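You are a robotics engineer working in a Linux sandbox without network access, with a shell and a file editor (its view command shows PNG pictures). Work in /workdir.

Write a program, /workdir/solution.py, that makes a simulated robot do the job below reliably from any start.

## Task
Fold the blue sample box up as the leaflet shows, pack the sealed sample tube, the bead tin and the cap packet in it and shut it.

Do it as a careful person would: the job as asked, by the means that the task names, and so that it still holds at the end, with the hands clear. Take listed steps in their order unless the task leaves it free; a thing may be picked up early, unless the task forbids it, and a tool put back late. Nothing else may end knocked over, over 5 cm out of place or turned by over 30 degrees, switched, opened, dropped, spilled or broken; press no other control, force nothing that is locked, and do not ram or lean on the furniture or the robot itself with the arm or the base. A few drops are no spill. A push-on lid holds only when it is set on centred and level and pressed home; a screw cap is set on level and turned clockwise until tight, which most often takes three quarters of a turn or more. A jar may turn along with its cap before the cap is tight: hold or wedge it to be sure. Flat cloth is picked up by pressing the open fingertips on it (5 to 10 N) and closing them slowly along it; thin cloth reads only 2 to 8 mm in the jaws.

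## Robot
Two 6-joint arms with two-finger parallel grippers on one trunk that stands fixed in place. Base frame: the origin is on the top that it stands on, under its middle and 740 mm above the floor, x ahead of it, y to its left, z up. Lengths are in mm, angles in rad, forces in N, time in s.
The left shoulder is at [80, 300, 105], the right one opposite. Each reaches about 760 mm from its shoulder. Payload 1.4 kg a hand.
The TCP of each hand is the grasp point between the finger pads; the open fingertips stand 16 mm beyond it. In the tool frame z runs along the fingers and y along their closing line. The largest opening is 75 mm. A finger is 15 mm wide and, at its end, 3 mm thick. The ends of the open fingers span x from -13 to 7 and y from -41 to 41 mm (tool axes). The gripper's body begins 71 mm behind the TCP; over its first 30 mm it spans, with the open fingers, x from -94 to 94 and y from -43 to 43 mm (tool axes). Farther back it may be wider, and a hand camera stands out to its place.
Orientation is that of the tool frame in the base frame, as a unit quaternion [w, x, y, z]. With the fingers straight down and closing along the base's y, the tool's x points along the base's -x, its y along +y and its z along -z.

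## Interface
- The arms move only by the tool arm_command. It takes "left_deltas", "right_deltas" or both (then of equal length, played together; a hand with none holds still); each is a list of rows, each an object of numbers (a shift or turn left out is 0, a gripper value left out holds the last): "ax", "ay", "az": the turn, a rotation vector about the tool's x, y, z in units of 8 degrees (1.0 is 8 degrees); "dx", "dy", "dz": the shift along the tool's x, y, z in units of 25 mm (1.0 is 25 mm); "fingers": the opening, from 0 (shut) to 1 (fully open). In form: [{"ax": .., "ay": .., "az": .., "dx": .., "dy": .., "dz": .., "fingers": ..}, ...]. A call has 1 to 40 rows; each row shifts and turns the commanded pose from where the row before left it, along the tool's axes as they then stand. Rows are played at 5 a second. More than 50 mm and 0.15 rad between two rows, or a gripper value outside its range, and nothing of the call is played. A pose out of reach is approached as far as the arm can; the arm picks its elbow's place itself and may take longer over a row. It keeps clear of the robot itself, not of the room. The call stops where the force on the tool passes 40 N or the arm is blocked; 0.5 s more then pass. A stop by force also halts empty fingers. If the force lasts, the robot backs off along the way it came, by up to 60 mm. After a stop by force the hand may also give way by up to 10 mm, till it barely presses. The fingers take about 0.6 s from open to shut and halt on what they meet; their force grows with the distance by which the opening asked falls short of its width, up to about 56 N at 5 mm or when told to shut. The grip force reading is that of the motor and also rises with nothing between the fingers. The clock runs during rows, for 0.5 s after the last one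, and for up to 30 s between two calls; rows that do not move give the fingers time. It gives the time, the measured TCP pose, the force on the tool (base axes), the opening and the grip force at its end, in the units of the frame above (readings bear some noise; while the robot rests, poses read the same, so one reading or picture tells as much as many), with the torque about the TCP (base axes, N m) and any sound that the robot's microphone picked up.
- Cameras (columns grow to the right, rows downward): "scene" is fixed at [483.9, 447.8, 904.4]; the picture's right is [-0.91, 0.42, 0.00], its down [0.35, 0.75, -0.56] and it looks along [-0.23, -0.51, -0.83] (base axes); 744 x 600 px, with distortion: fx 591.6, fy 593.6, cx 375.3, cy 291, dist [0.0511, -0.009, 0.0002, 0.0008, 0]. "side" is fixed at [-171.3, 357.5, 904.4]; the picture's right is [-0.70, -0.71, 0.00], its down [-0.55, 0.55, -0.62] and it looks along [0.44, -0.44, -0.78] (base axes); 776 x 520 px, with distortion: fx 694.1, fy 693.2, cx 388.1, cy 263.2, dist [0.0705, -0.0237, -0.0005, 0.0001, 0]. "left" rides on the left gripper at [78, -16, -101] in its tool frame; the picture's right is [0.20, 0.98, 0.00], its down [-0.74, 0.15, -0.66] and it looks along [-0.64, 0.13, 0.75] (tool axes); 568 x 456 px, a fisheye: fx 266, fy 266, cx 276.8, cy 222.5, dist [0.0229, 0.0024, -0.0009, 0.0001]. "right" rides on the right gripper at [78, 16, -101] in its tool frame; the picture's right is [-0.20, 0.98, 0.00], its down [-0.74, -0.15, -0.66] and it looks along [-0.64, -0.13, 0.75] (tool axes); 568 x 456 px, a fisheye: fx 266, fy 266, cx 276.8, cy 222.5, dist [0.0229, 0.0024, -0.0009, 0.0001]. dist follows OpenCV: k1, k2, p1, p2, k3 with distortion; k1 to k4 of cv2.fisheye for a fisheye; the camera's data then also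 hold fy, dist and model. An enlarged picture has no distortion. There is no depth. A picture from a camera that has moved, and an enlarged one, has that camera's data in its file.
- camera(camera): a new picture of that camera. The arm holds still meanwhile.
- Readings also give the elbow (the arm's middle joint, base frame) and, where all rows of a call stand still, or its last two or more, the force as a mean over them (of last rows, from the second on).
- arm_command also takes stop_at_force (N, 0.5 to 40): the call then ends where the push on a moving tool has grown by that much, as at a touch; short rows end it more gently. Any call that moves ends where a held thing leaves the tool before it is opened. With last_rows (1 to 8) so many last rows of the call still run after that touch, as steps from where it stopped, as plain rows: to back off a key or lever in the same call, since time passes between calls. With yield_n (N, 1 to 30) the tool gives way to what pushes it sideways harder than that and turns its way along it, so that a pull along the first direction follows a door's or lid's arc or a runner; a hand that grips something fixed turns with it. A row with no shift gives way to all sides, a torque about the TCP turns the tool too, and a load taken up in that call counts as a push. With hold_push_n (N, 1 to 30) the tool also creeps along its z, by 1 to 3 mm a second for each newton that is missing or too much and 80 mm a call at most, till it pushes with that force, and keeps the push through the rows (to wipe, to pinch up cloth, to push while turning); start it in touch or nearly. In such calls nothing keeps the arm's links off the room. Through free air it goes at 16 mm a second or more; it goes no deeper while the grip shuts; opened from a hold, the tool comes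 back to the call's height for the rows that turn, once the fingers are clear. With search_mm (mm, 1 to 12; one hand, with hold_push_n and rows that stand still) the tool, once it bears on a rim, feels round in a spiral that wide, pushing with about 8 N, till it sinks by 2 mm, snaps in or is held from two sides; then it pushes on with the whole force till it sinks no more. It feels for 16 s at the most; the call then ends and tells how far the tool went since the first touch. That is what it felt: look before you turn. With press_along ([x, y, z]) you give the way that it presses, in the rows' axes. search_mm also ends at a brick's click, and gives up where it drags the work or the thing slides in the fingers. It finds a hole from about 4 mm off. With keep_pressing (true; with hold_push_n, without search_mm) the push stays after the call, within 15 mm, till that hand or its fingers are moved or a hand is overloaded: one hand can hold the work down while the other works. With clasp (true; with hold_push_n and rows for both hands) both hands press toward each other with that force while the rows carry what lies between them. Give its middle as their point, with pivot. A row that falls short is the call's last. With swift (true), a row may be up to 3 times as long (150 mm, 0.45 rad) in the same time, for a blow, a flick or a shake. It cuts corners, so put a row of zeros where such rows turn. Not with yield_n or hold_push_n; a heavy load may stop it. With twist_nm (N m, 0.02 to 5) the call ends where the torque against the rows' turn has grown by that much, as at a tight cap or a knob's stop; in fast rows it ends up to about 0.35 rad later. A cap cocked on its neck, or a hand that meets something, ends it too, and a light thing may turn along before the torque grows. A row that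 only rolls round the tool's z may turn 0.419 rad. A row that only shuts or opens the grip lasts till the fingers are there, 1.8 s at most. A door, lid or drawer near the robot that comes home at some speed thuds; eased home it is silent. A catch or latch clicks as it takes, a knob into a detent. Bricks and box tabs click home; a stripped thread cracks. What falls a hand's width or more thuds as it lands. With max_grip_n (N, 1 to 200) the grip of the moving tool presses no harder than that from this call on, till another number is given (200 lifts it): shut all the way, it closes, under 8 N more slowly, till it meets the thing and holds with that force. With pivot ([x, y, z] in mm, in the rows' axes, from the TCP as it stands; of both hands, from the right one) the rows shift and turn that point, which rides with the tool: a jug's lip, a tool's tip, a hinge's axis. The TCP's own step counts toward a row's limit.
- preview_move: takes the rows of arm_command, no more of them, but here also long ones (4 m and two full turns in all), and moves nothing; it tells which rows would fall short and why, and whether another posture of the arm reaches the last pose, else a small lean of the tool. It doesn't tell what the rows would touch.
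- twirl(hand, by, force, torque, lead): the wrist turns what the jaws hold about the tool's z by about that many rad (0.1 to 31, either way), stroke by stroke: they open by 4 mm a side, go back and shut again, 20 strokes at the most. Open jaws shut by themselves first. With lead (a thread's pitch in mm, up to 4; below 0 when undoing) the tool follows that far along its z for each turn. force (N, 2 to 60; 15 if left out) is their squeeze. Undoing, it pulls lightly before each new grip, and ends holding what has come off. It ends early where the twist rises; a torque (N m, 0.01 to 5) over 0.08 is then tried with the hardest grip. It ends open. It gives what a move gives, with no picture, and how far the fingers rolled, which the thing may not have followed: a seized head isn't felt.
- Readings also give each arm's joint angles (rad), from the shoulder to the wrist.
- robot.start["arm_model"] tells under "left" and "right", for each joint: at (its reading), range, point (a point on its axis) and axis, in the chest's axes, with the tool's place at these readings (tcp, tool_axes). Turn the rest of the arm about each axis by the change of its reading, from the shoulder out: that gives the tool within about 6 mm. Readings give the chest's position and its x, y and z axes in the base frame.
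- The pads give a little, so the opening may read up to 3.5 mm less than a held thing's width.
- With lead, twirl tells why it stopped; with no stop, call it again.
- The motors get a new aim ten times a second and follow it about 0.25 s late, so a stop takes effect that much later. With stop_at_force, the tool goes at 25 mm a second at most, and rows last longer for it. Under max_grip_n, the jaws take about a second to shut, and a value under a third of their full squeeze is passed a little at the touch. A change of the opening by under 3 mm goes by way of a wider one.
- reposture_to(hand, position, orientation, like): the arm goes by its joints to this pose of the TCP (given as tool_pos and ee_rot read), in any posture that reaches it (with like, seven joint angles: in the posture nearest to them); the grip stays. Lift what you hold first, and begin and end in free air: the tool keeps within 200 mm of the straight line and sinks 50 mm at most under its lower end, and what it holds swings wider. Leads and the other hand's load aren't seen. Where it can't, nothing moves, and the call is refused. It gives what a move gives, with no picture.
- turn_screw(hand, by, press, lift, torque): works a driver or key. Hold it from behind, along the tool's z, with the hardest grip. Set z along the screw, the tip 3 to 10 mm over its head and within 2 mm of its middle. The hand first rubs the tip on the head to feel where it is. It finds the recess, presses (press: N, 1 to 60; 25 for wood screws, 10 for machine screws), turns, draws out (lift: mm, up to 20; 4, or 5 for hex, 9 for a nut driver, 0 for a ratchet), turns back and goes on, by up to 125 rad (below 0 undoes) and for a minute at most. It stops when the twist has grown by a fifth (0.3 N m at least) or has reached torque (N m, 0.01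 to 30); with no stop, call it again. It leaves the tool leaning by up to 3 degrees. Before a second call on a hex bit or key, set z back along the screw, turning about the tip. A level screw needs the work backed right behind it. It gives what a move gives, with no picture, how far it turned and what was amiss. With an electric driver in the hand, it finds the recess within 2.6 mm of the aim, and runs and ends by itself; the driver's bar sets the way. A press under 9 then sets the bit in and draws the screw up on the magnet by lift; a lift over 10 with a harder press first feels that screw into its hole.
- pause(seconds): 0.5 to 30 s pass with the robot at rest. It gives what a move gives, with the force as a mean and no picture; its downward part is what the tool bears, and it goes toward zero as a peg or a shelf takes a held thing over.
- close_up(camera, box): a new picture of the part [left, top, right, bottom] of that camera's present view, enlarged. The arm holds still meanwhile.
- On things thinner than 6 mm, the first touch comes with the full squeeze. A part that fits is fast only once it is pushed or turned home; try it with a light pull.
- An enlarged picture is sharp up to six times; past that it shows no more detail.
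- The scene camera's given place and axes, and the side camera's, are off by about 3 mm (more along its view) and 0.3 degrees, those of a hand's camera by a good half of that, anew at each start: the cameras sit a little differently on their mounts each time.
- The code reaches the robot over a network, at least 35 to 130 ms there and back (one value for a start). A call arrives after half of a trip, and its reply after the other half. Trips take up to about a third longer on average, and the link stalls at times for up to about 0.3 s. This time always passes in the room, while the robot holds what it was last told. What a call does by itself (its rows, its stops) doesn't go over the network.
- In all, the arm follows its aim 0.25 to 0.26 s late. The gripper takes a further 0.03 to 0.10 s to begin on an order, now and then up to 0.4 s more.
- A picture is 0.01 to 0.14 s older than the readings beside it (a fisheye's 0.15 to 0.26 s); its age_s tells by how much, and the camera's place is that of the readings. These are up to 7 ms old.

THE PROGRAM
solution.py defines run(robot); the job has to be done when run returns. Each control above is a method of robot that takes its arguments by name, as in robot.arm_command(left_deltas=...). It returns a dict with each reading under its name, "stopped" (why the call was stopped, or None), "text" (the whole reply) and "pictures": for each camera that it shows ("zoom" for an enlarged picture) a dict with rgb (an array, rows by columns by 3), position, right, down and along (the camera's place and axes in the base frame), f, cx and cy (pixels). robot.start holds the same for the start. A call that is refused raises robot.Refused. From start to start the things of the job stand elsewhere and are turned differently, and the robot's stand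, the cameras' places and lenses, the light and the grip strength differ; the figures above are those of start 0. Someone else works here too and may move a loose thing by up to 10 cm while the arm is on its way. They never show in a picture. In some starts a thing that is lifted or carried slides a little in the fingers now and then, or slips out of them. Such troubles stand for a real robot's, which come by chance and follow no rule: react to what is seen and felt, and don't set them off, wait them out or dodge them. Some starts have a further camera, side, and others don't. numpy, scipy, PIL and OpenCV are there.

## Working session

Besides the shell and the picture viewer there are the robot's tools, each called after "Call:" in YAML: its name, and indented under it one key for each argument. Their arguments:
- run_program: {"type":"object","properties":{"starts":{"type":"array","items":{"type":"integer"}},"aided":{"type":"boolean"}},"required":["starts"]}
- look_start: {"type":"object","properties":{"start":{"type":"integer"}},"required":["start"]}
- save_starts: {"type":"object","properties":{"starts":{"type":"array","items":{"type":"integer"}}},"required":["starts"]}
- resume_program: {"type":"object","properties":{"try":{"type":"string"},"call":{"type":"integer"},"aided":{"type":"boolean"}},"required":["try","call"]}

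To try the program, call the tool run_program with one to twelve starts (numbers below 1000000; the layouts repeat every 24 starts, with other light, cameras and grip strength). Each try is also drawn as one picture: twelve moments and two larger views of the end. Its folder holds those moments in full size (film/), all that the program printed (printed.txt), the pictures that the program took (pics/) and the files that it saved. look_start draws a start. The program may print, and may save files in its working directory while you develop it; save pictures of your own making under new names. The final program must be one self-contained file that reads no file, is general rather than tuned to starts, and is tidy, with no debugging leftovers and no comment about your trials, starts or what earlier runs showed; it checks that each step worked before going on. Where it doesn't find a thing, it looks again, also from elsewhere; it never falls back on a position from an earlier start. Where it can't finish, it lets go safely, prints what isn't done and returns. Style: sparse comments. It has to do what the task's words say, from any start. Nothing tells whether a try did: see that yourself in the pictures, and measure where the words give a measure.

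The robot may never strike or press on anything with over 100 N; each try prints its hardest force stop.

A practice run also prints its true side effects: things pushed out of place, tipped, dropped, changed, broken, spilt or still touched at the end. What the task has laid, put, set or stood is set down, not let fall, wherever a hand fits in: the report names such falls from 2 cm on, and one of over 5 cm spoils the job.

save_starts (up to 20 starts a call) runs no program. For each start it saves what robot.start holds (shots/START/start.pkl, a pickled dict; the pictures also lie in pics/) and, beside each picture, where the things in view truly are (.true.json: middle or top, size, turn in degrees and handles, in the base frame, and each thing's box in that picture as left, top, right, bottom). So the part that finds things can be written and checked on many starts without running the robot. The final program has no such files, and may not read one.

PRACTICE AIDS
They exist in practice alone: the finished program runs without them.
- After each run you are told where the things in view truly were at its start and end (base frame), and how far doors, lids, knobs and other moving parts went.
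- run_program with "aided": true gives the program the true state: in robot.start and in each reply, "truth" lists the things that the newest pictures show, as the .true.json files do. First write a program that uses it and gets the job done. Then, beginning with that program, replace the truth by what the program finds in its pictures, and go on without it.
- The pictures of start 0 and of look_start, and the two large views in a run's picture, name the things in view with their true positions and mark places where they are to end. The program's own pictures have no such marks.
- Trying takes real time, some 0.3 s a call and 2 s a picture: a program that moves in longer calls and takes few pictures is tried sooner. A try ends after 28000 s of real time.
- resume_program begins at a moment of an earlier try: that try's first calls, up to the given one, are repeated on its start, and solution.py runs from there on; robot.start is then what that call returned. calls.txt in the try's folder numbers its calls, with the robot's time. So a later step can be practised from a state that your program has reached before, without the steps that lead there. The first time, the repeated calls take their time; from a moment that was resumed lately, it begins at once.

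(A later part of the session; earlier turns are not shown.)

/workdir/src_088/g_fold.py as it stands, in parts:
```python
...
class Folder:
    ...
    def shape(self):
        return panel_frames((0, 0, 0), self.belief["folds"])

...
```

View /workdir/tmp/m088.png

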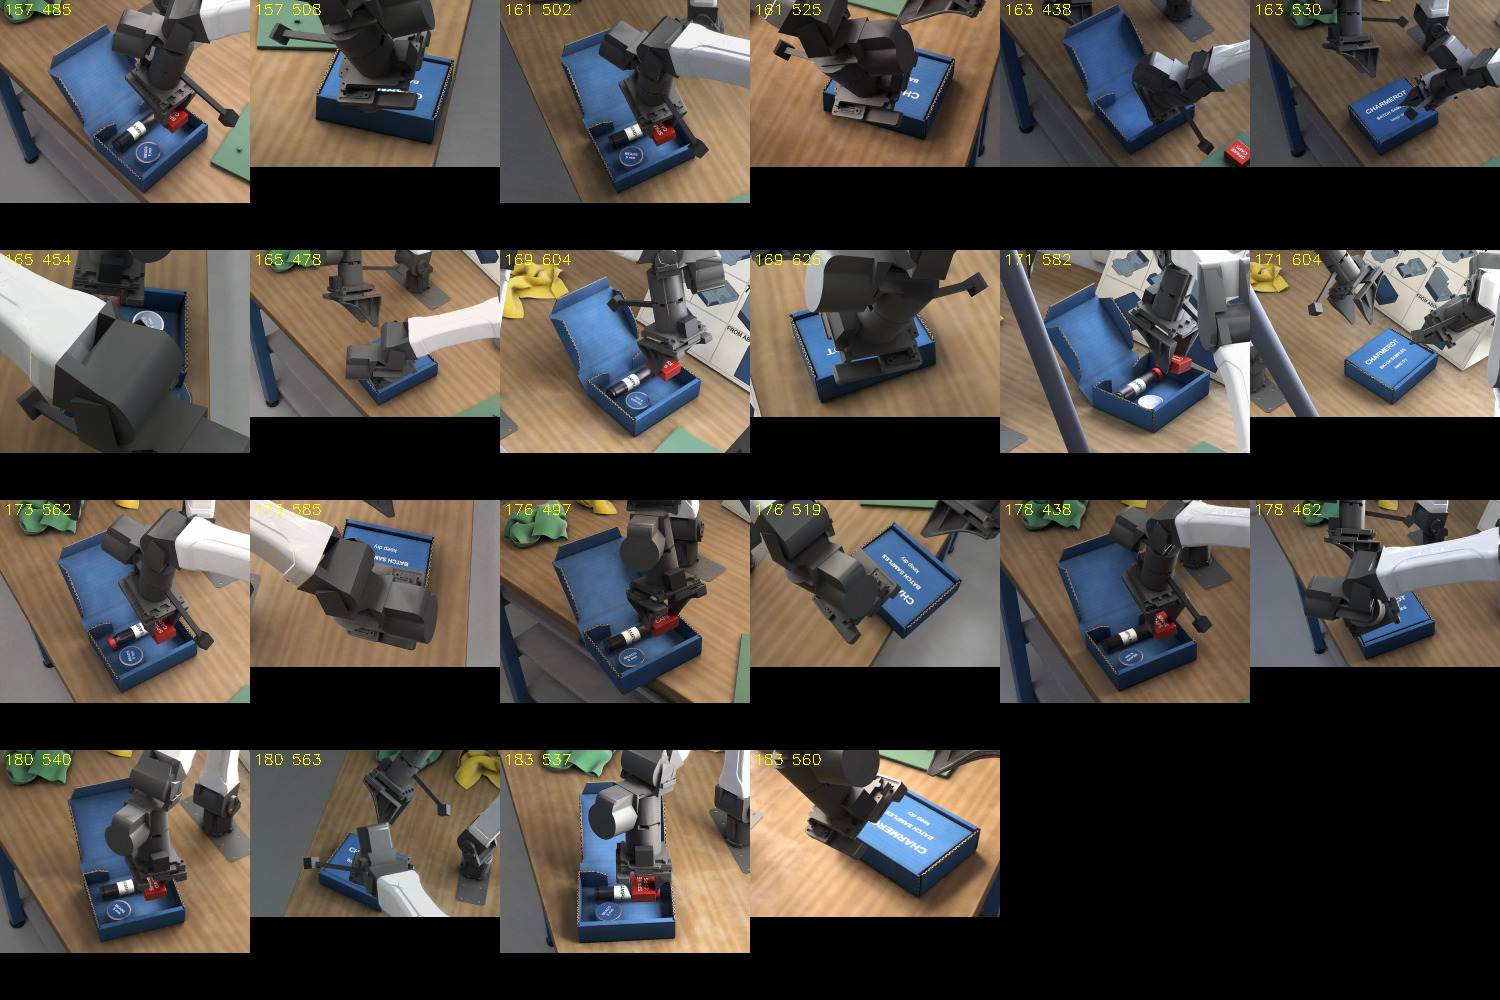

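```bash
cd /workdir; python3 - <<'E'
import glob,cv2,numpy as np,json
f=sorted(glob.glob('runs/088_start167/pics/*_zoom.png'),key=lambda p:int(p.split('/')[-1].split('_')[0]))
n=[int(p.split('/')[-1].split('_')[0]) for p in f]; print(n[:70])
f=[p for p,k in zip(f,n) if 250<=k<=340][:12]
tiles=[]
for p in f:
    im=cv2.imread(p); k=375/max(im.shape[:2]); im=cv2.resize(im,None,fx=k,fy=k,interpolation=cv2.INTER_AREA)
    t=np.zeros((320,375,3),np.uint8); im=im[:320,:375]; t[:im.shape[0],:im.shape[1]]=im
    cv2.putText(t,p.split("/")[-1][:3],(3,14),0,0.5,(0,255,255),1); tiles.append(t)
tiles+=[np.zeros_like(tiles[0])]*(12-len(tiles))
cv2.imwrite('tmp/m167.png',np.vstack([np.hstack(tiles[i:i+4]) for i in range(0,12,4)]))
E
cat src/z_run.py; cat dev.py | head -60
```

```text
[42, 52, 63, 75, 87, 94, 105, 115, 125, 133, 140, 151, 152, 158, 161, 162, 168, 179, 180, 185, 189, 190, 195, 209, 216, 239, 261, 285, 286, 300, 301, 313, 314, 326, 327, 339, 340, 344, 345, 356, 357, 367, 368, 380, 381, 393, 394, 406, 407, 411, 412, 424, 425, 437, 438, 450, 451, 463, 464, 476, 477, 481, 482, 492, 493, 505, 506, 516, 517, 529]


def run(robot):
    job = Job(robot)
    steps = {"finding the blank": job.survey, "raising the sides": job.raise_sides, "turning the ears in": job.turn_ears,
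             "bending the rim": job.curl_front, "locking the front wall": job.roll_front, "raising the wings": job.raise_wings,
             "raising the flap": job.raise_flap, "raising the back wall": job.raise_back, "packing": job.pack,
             "shutting the lid": job.shut}
    for done, step in enumerate(steps.values()):
        try:
            job.persist(step)
        except Trouble as trouble:
            print(f"Giving up: {trouble}\nNot done: {', '.join(list(steps)[done:])}.")
            break
    job.stand_clear()


# ---------------------------------------------------------------- development aids
import pickle, time, sys
np.set_printoptions(precision=1, suppress=True, linewidth=200)
OUT = open("out.txt", "a", buffering=1)
def say(*a): print(*a, file=OUT)
SHORT = {"left side":"side-","right side":"side+","left front ear":"fore-","right front ear":"fore+","left back ear":"hind-","right back ear":"hind+","left lid wing":"wing-","right lid wing":"wing+","front wall":"front","wall top":"rim","inner wall":"inner","back wall":"back","lid":"lid","lid flap":"flap"}
LAST = {}
def truth(rig, every=False):
    s = ""
    for t in rig.reply.get("truth") or []:
        if t["name"] == "blue sample box":
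            v = "box %g %g %g z%g t%g " % (*t["centre"][:2], t["yaw"], t["centre"][2], t["tilt"])
            if v != LAST.get("box") or every: s = v + s
            LAST["box"] = v
        if t["name"] in ("sealed sample tube", "bead tin", "cap packet"):
            v = "%s %s %g t%g " % (t["name"].split()[-1], inbox(rig, vec(*t["centre"])).round(), round(wrap(t["yaw"] - rig.belief["place"][2])), t["tilt"])
            k = (*t["centre"], t["yaw"])
            if np.abs(np.subtract(k, LAST.setdefault(t["name"], k))).max() > 1.5: s += v; LAST[t["name"]] = k
        n = SHORT.get(t["name"][16:])
        if n and (abs(t["now"] - LAST.get(n, 0)) >= 1.5 or every and abs(t["now"]) > 1.5): s += "%s=%.0f " % (n, t["now"]); LAST[n] = t["now"]
    return s
def angle(rig, name):
    return next((t["now"] for t in rig.reply.get("truth") or [] if SHORT.get(t["name"][16:]) == name), np.nan)
def inbox(rig, p):
    F = rig.belief.frames()["floor"]; return (p - F[1]) @ F[0]
def show(rig, tag, *hands):
    s = "%5.1f #%d %s" % (rig.reply["clock"], rig.robot.n, tag)
    B = rig.belief.frames()["floor"][0]
    for h in hands:
        a, m = rig.actual(h), rig.aim(h)
        s += " |%s %s d%s r%s F%s o%.1f g%.0f" % (h[0], inbox(rig, a.p), (a.p - m.p) @ B, np.degrees(log(a.R @ m.R.T)) @ B, np.round(rig.force(h) @ B).astype(int), a.opening, rig.reply[h + "_finger_force"])
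    extra = [l[:150] for l in rig.reply["text"].split("\n") if l and not l.startswith(("left_", "right_", "chest", "clock", "stops so far", "left joints", "right joints"))]
    say(" ".join(s.split()), truth(rig), extra or "")
TRAVEL = [0]
def caller(d=2):
    f = sys._getframe(d)
    while f.f_code.co_name in ("go", "travel", "play", "move", "both", "together", "<lambda>"): f = f.f_back
    return "%s:%d" % (f.f_code.co_name, f.f_lineno)
_play, _update, _wait = Rig.play, Belief.update, Rig.wait
CUT = [0]
def play(rig, paths, **o):
    RIG[:] = [rig]; n = max(map(len, paths.values())); k = CUT[0] if CUT[0] and caller(2).split(":")[0] not in ("hold_down", "let_go", "park", "carry") and not TRAVEL[0] else n
    for first in range(0, n, k):
        try: _play(rig, {h: p[first:first + k] or p[-1:] for h, p in paths.items()}, **o)
        finally: show(rig, caller(), *paths)
def wait(rig, s):
    _wait(rig, s); show(rig, "wait")
RIG = []
def update(b, pics, tries=1, unsure=()):
    t0 = time.time(); n = _update(b, pics, tries, unsure); err = ""
    if RIG:
        for h in HINGES:
            e = b[h] - angle(RIG[0], h)
            if abs(e) > 4 and h not in unsure: err += " !%s %.0f(%.0f)" % (h, b[h], b[h] - e)
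        for t in RIG[0].reply.get("truth") or []:
            if t["name"] == "blue sample box" and np.linalg.norm(b["place"][:2] - t["centre"][:2]) > 9: err += " !!place %s" % t["centre"][:2]
    say("   seen", ",".join(p["camera"][:2] for p in pics), "%.2f bare %.2f" % (n, b.bare(pics, unsure)), b["place"], err)
    return n
```

View /workdir/tmp/m167.png

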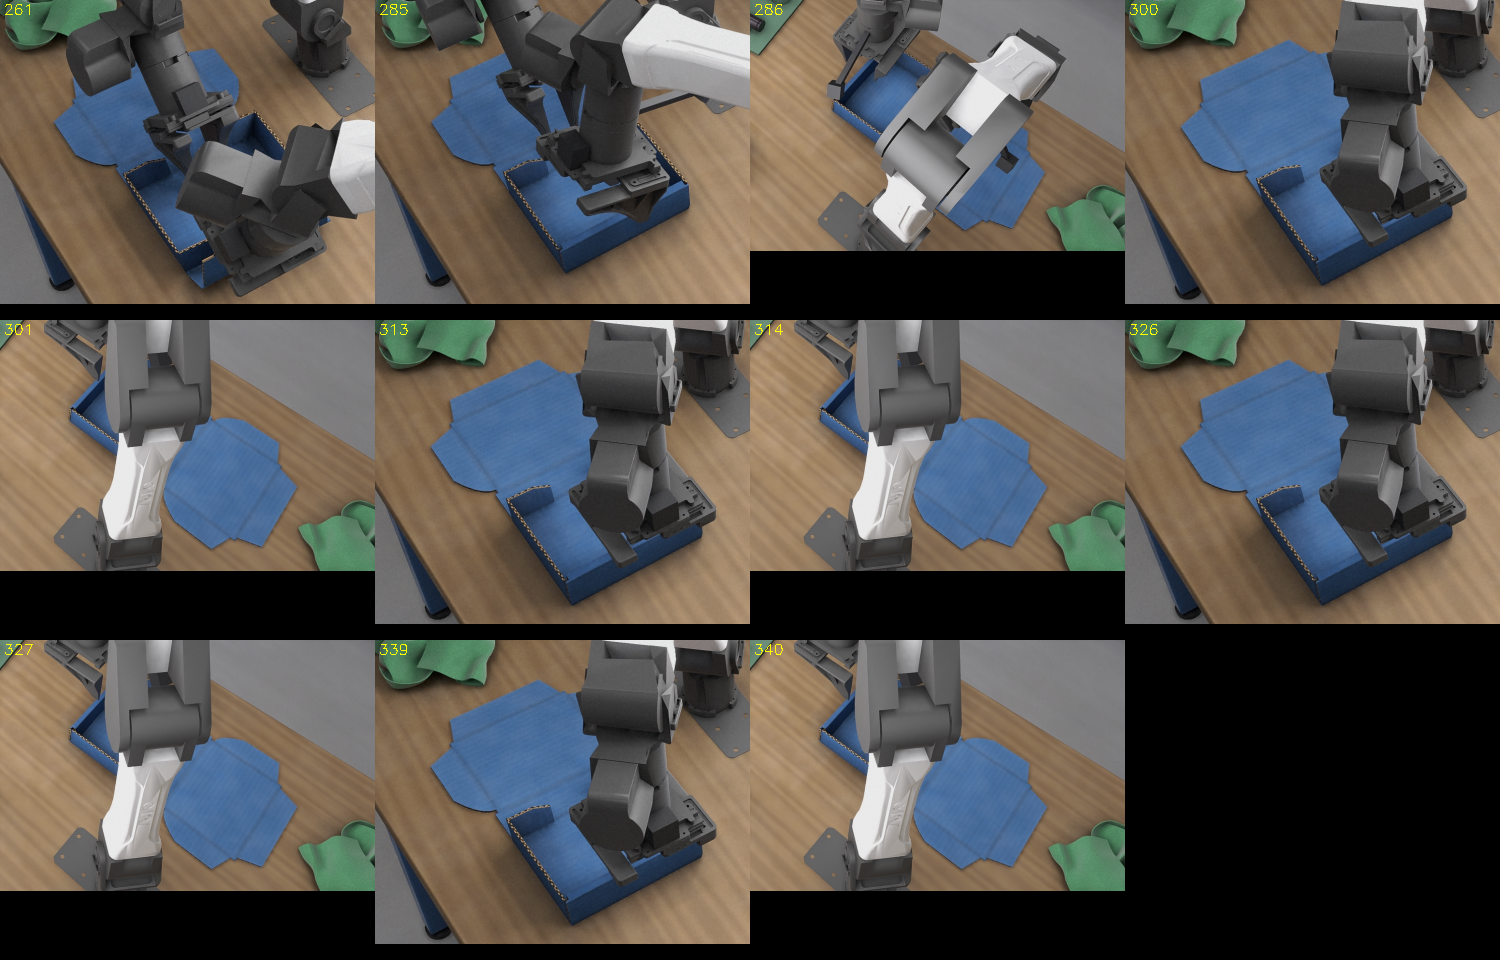

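```bash
cd /workdir; python3 - <<'E'
import glob,cv2,numpy as np,json
P=lambda p:int(p.split('/')[-1].split('_')[0])
f=sorted(glob.glob('runs/088_start167/pics/*_right.png'),key=P)
print([P(p) for p in f if P(p)>270])
g=[p for p in f if 280<=P(p)<=350]; g=g[:1]+g[1:8:3]+[p for p in f if 341<=P(p)<=346][:1]
z=[p for p in sorted(glob.glob('runs/088_start167/pics/*_zoom.png'),key=P) if P(p)>342][::2]
z=[z[int(i)] for i in np.linspace(0,len(z)-1,12-len(g))]
tiles=[]
for p in g+z:
    im=cv2.imread(p)
    if 'right' in p: im=cv2.resize(im[30:370,90:490],None,fx=1,fy=1)
    k=375/max(im.shape[:2]); im=cv2.resize(im,None,fx=k,fy=k,interpolation=cv2.INTER_AREA)
    t=np.zeros((320,375,3),np.uint8); im=im[:320,:375]; t[:im.shape[0],:im.shape[1]]=im
    cv2.putText(t,p.split("/")[-1][:-4],(3,14),0,0.5,(0,255,255),1); tiles.append(t)
cv2.imwrite('tmp/m167b.png',np.vstack([np.hstack(tiles[i:i+4]) for i in range(0,12,4)]))
E
grep -l "tabs do not click" runs/08[3-8]*/printed.txt
```

```text
[284, 290, 299, 303, 312, 316, 325, 329, 338, 343, 347, 355, 359, 366, 370, 379, 383, 392, 396, 405, 410, 414, 423, 427, 436, 440, 449, 453, 462, 466, 475, 480, 484, 491, 495, 504, 508, 515, 519, 528, 532, 541, 546, 550, 557, 561, 570, 574, 583, 587, 596, 600, 609, 614, 618, 625, 629, 638, 642, 651, 655, 664, 668, 677, 682, 686, 693, 697, 706, 710, 719, 723, 732, 736, 745, 750, 754, 761, 765, 774, 778, 787, 791, 800, 804, 813, 818, 822, 829, 833, 842, 846, 855, 859, 868, 872, 881, 886, 890, 897, 901, 910, 914, 923, 927, 936, 940, 949]
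runs/088_start167/printed.txt
```

View /workdir/tmp/m167b.png

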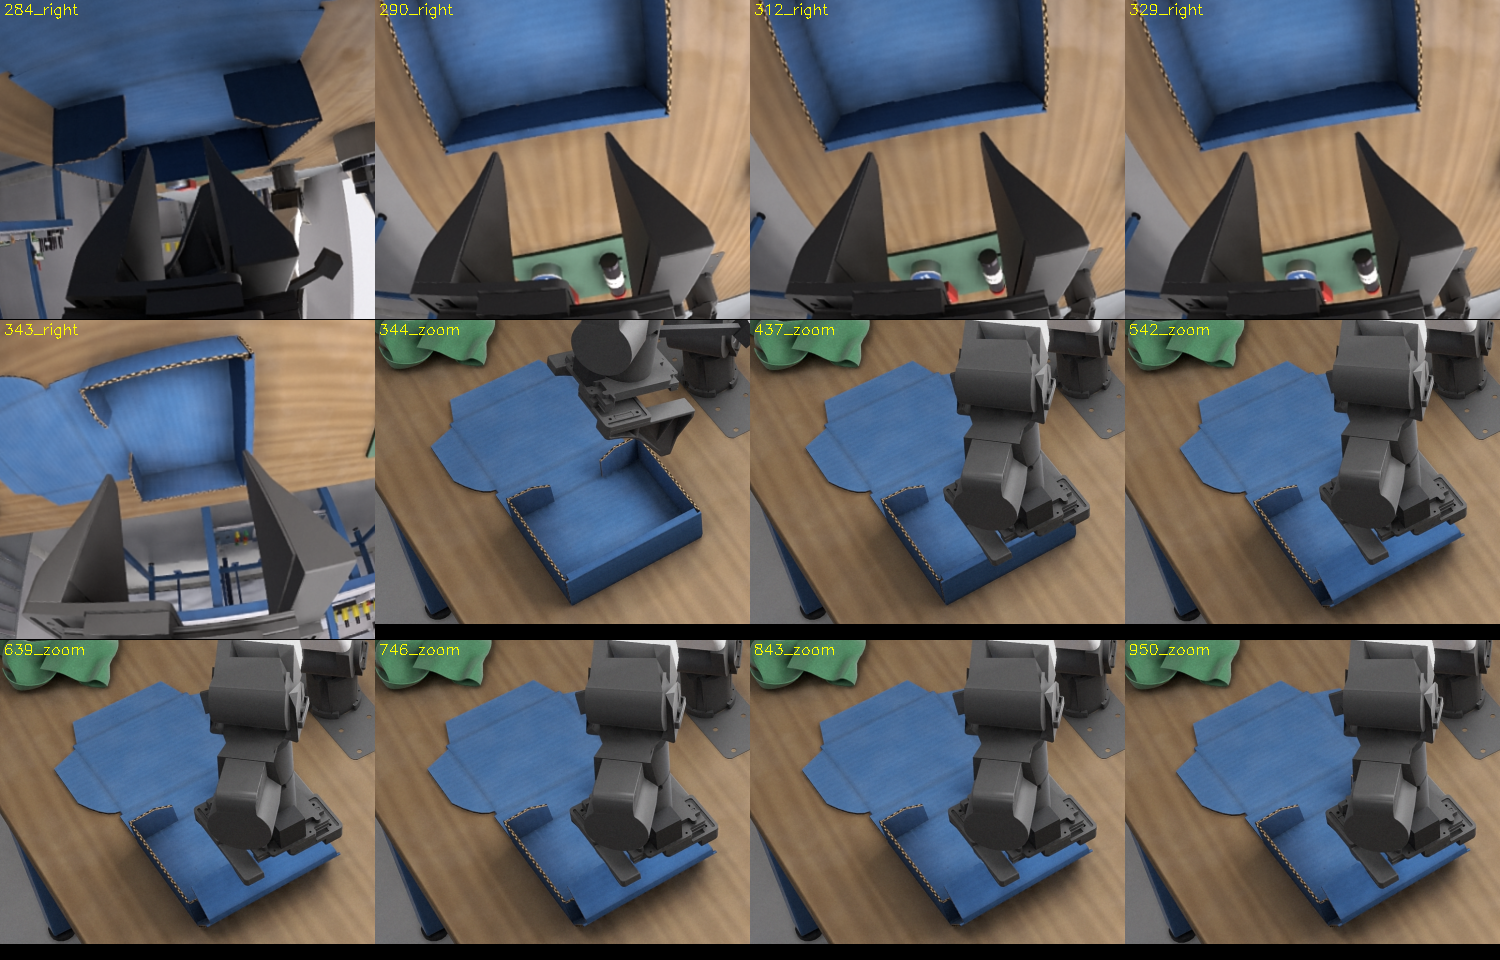

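```bash
cd /workdir; python3 - <<'E'
import glob,cv2,numpy as np
tiles=[]
for s in (157,161,163,165,167,169,171,173,176,178,180,183):
    im=cv2.imread(sorted(glob.glob(f'runs/088_start{s}/film/*.png'))[-1]); im=cv2.resize(im,(400,322),interpolation=cv2.INTER_AREA)
    cv2.putText(im,str(s),(3,16),0,0.6,(0,255,255),2); tiles.append(im)
cv2.imwrite('tmp/e088.png',np.vstack([np.hstack(tiles[i:i+4]) for i in range(0,12,4)]))
E
cmp solution.py runs/088_start183/solution.py && echo "same as the tried file"; grep -n -i -E "truth|pickle|open\(|imwrite|debug|start [0-9]|trial" solution.py; grep -n "print(" solution.py; wc -l solution.py
```

```text
same as the tried file
1395:                print(f"Letting go to look again: {trouble}")
1962:            print(f"Giving up: {trouble}\nNot done: {', '.join(list(steps)[done:])}.")
1964 solution.py
```

View /workdir/tmp/e088.png

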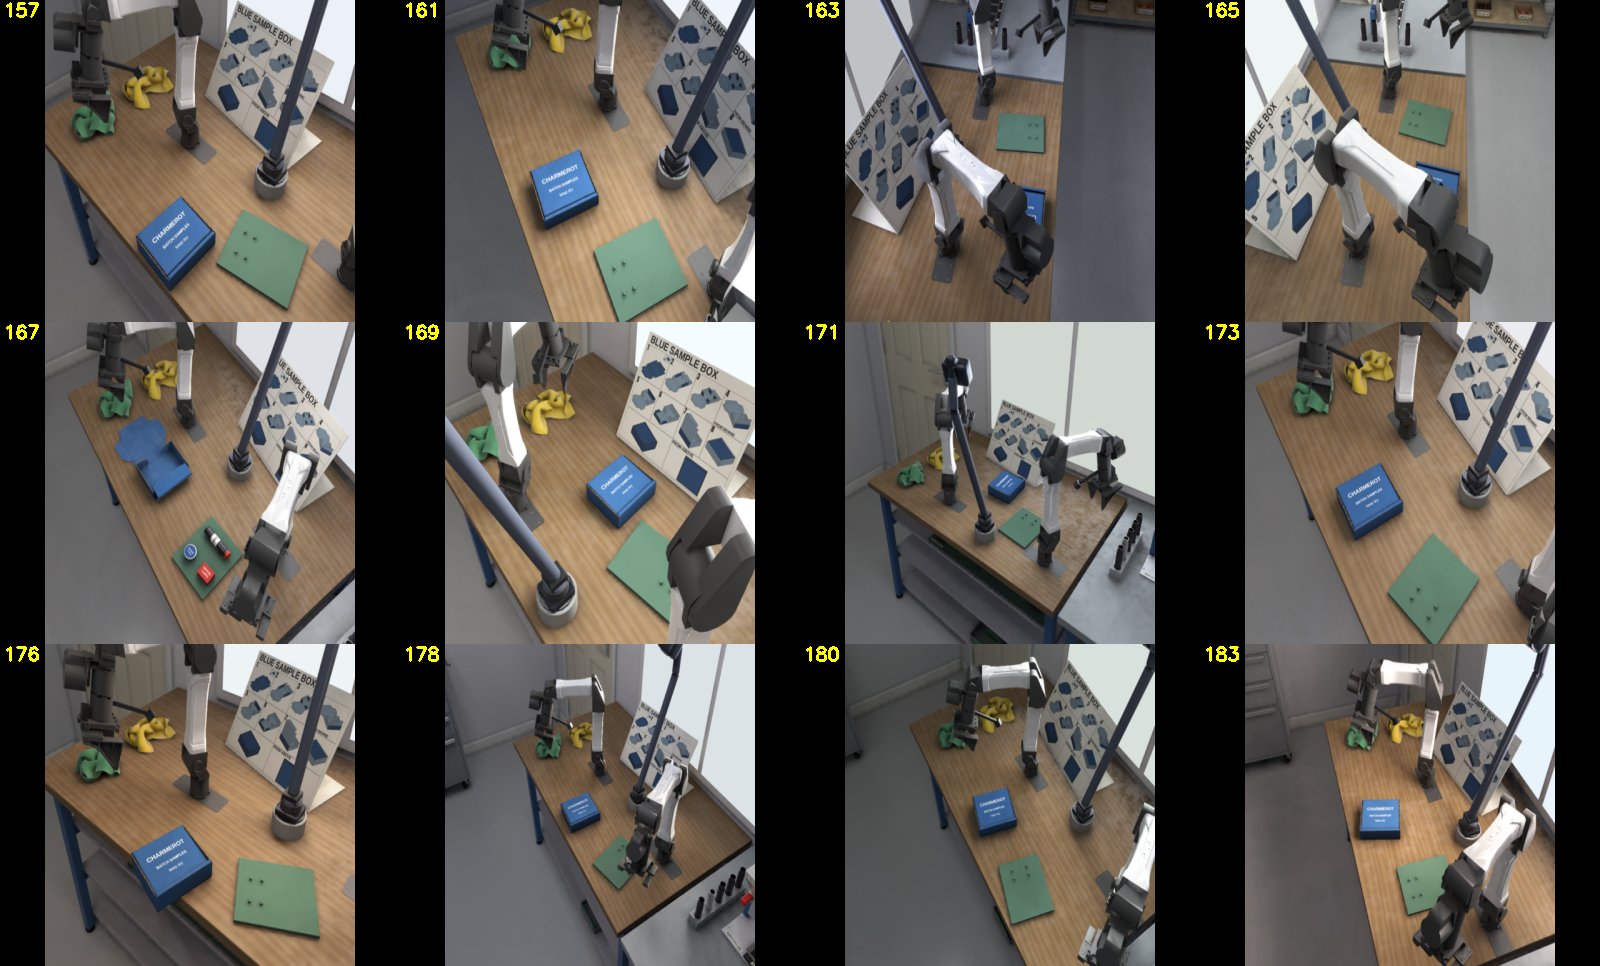

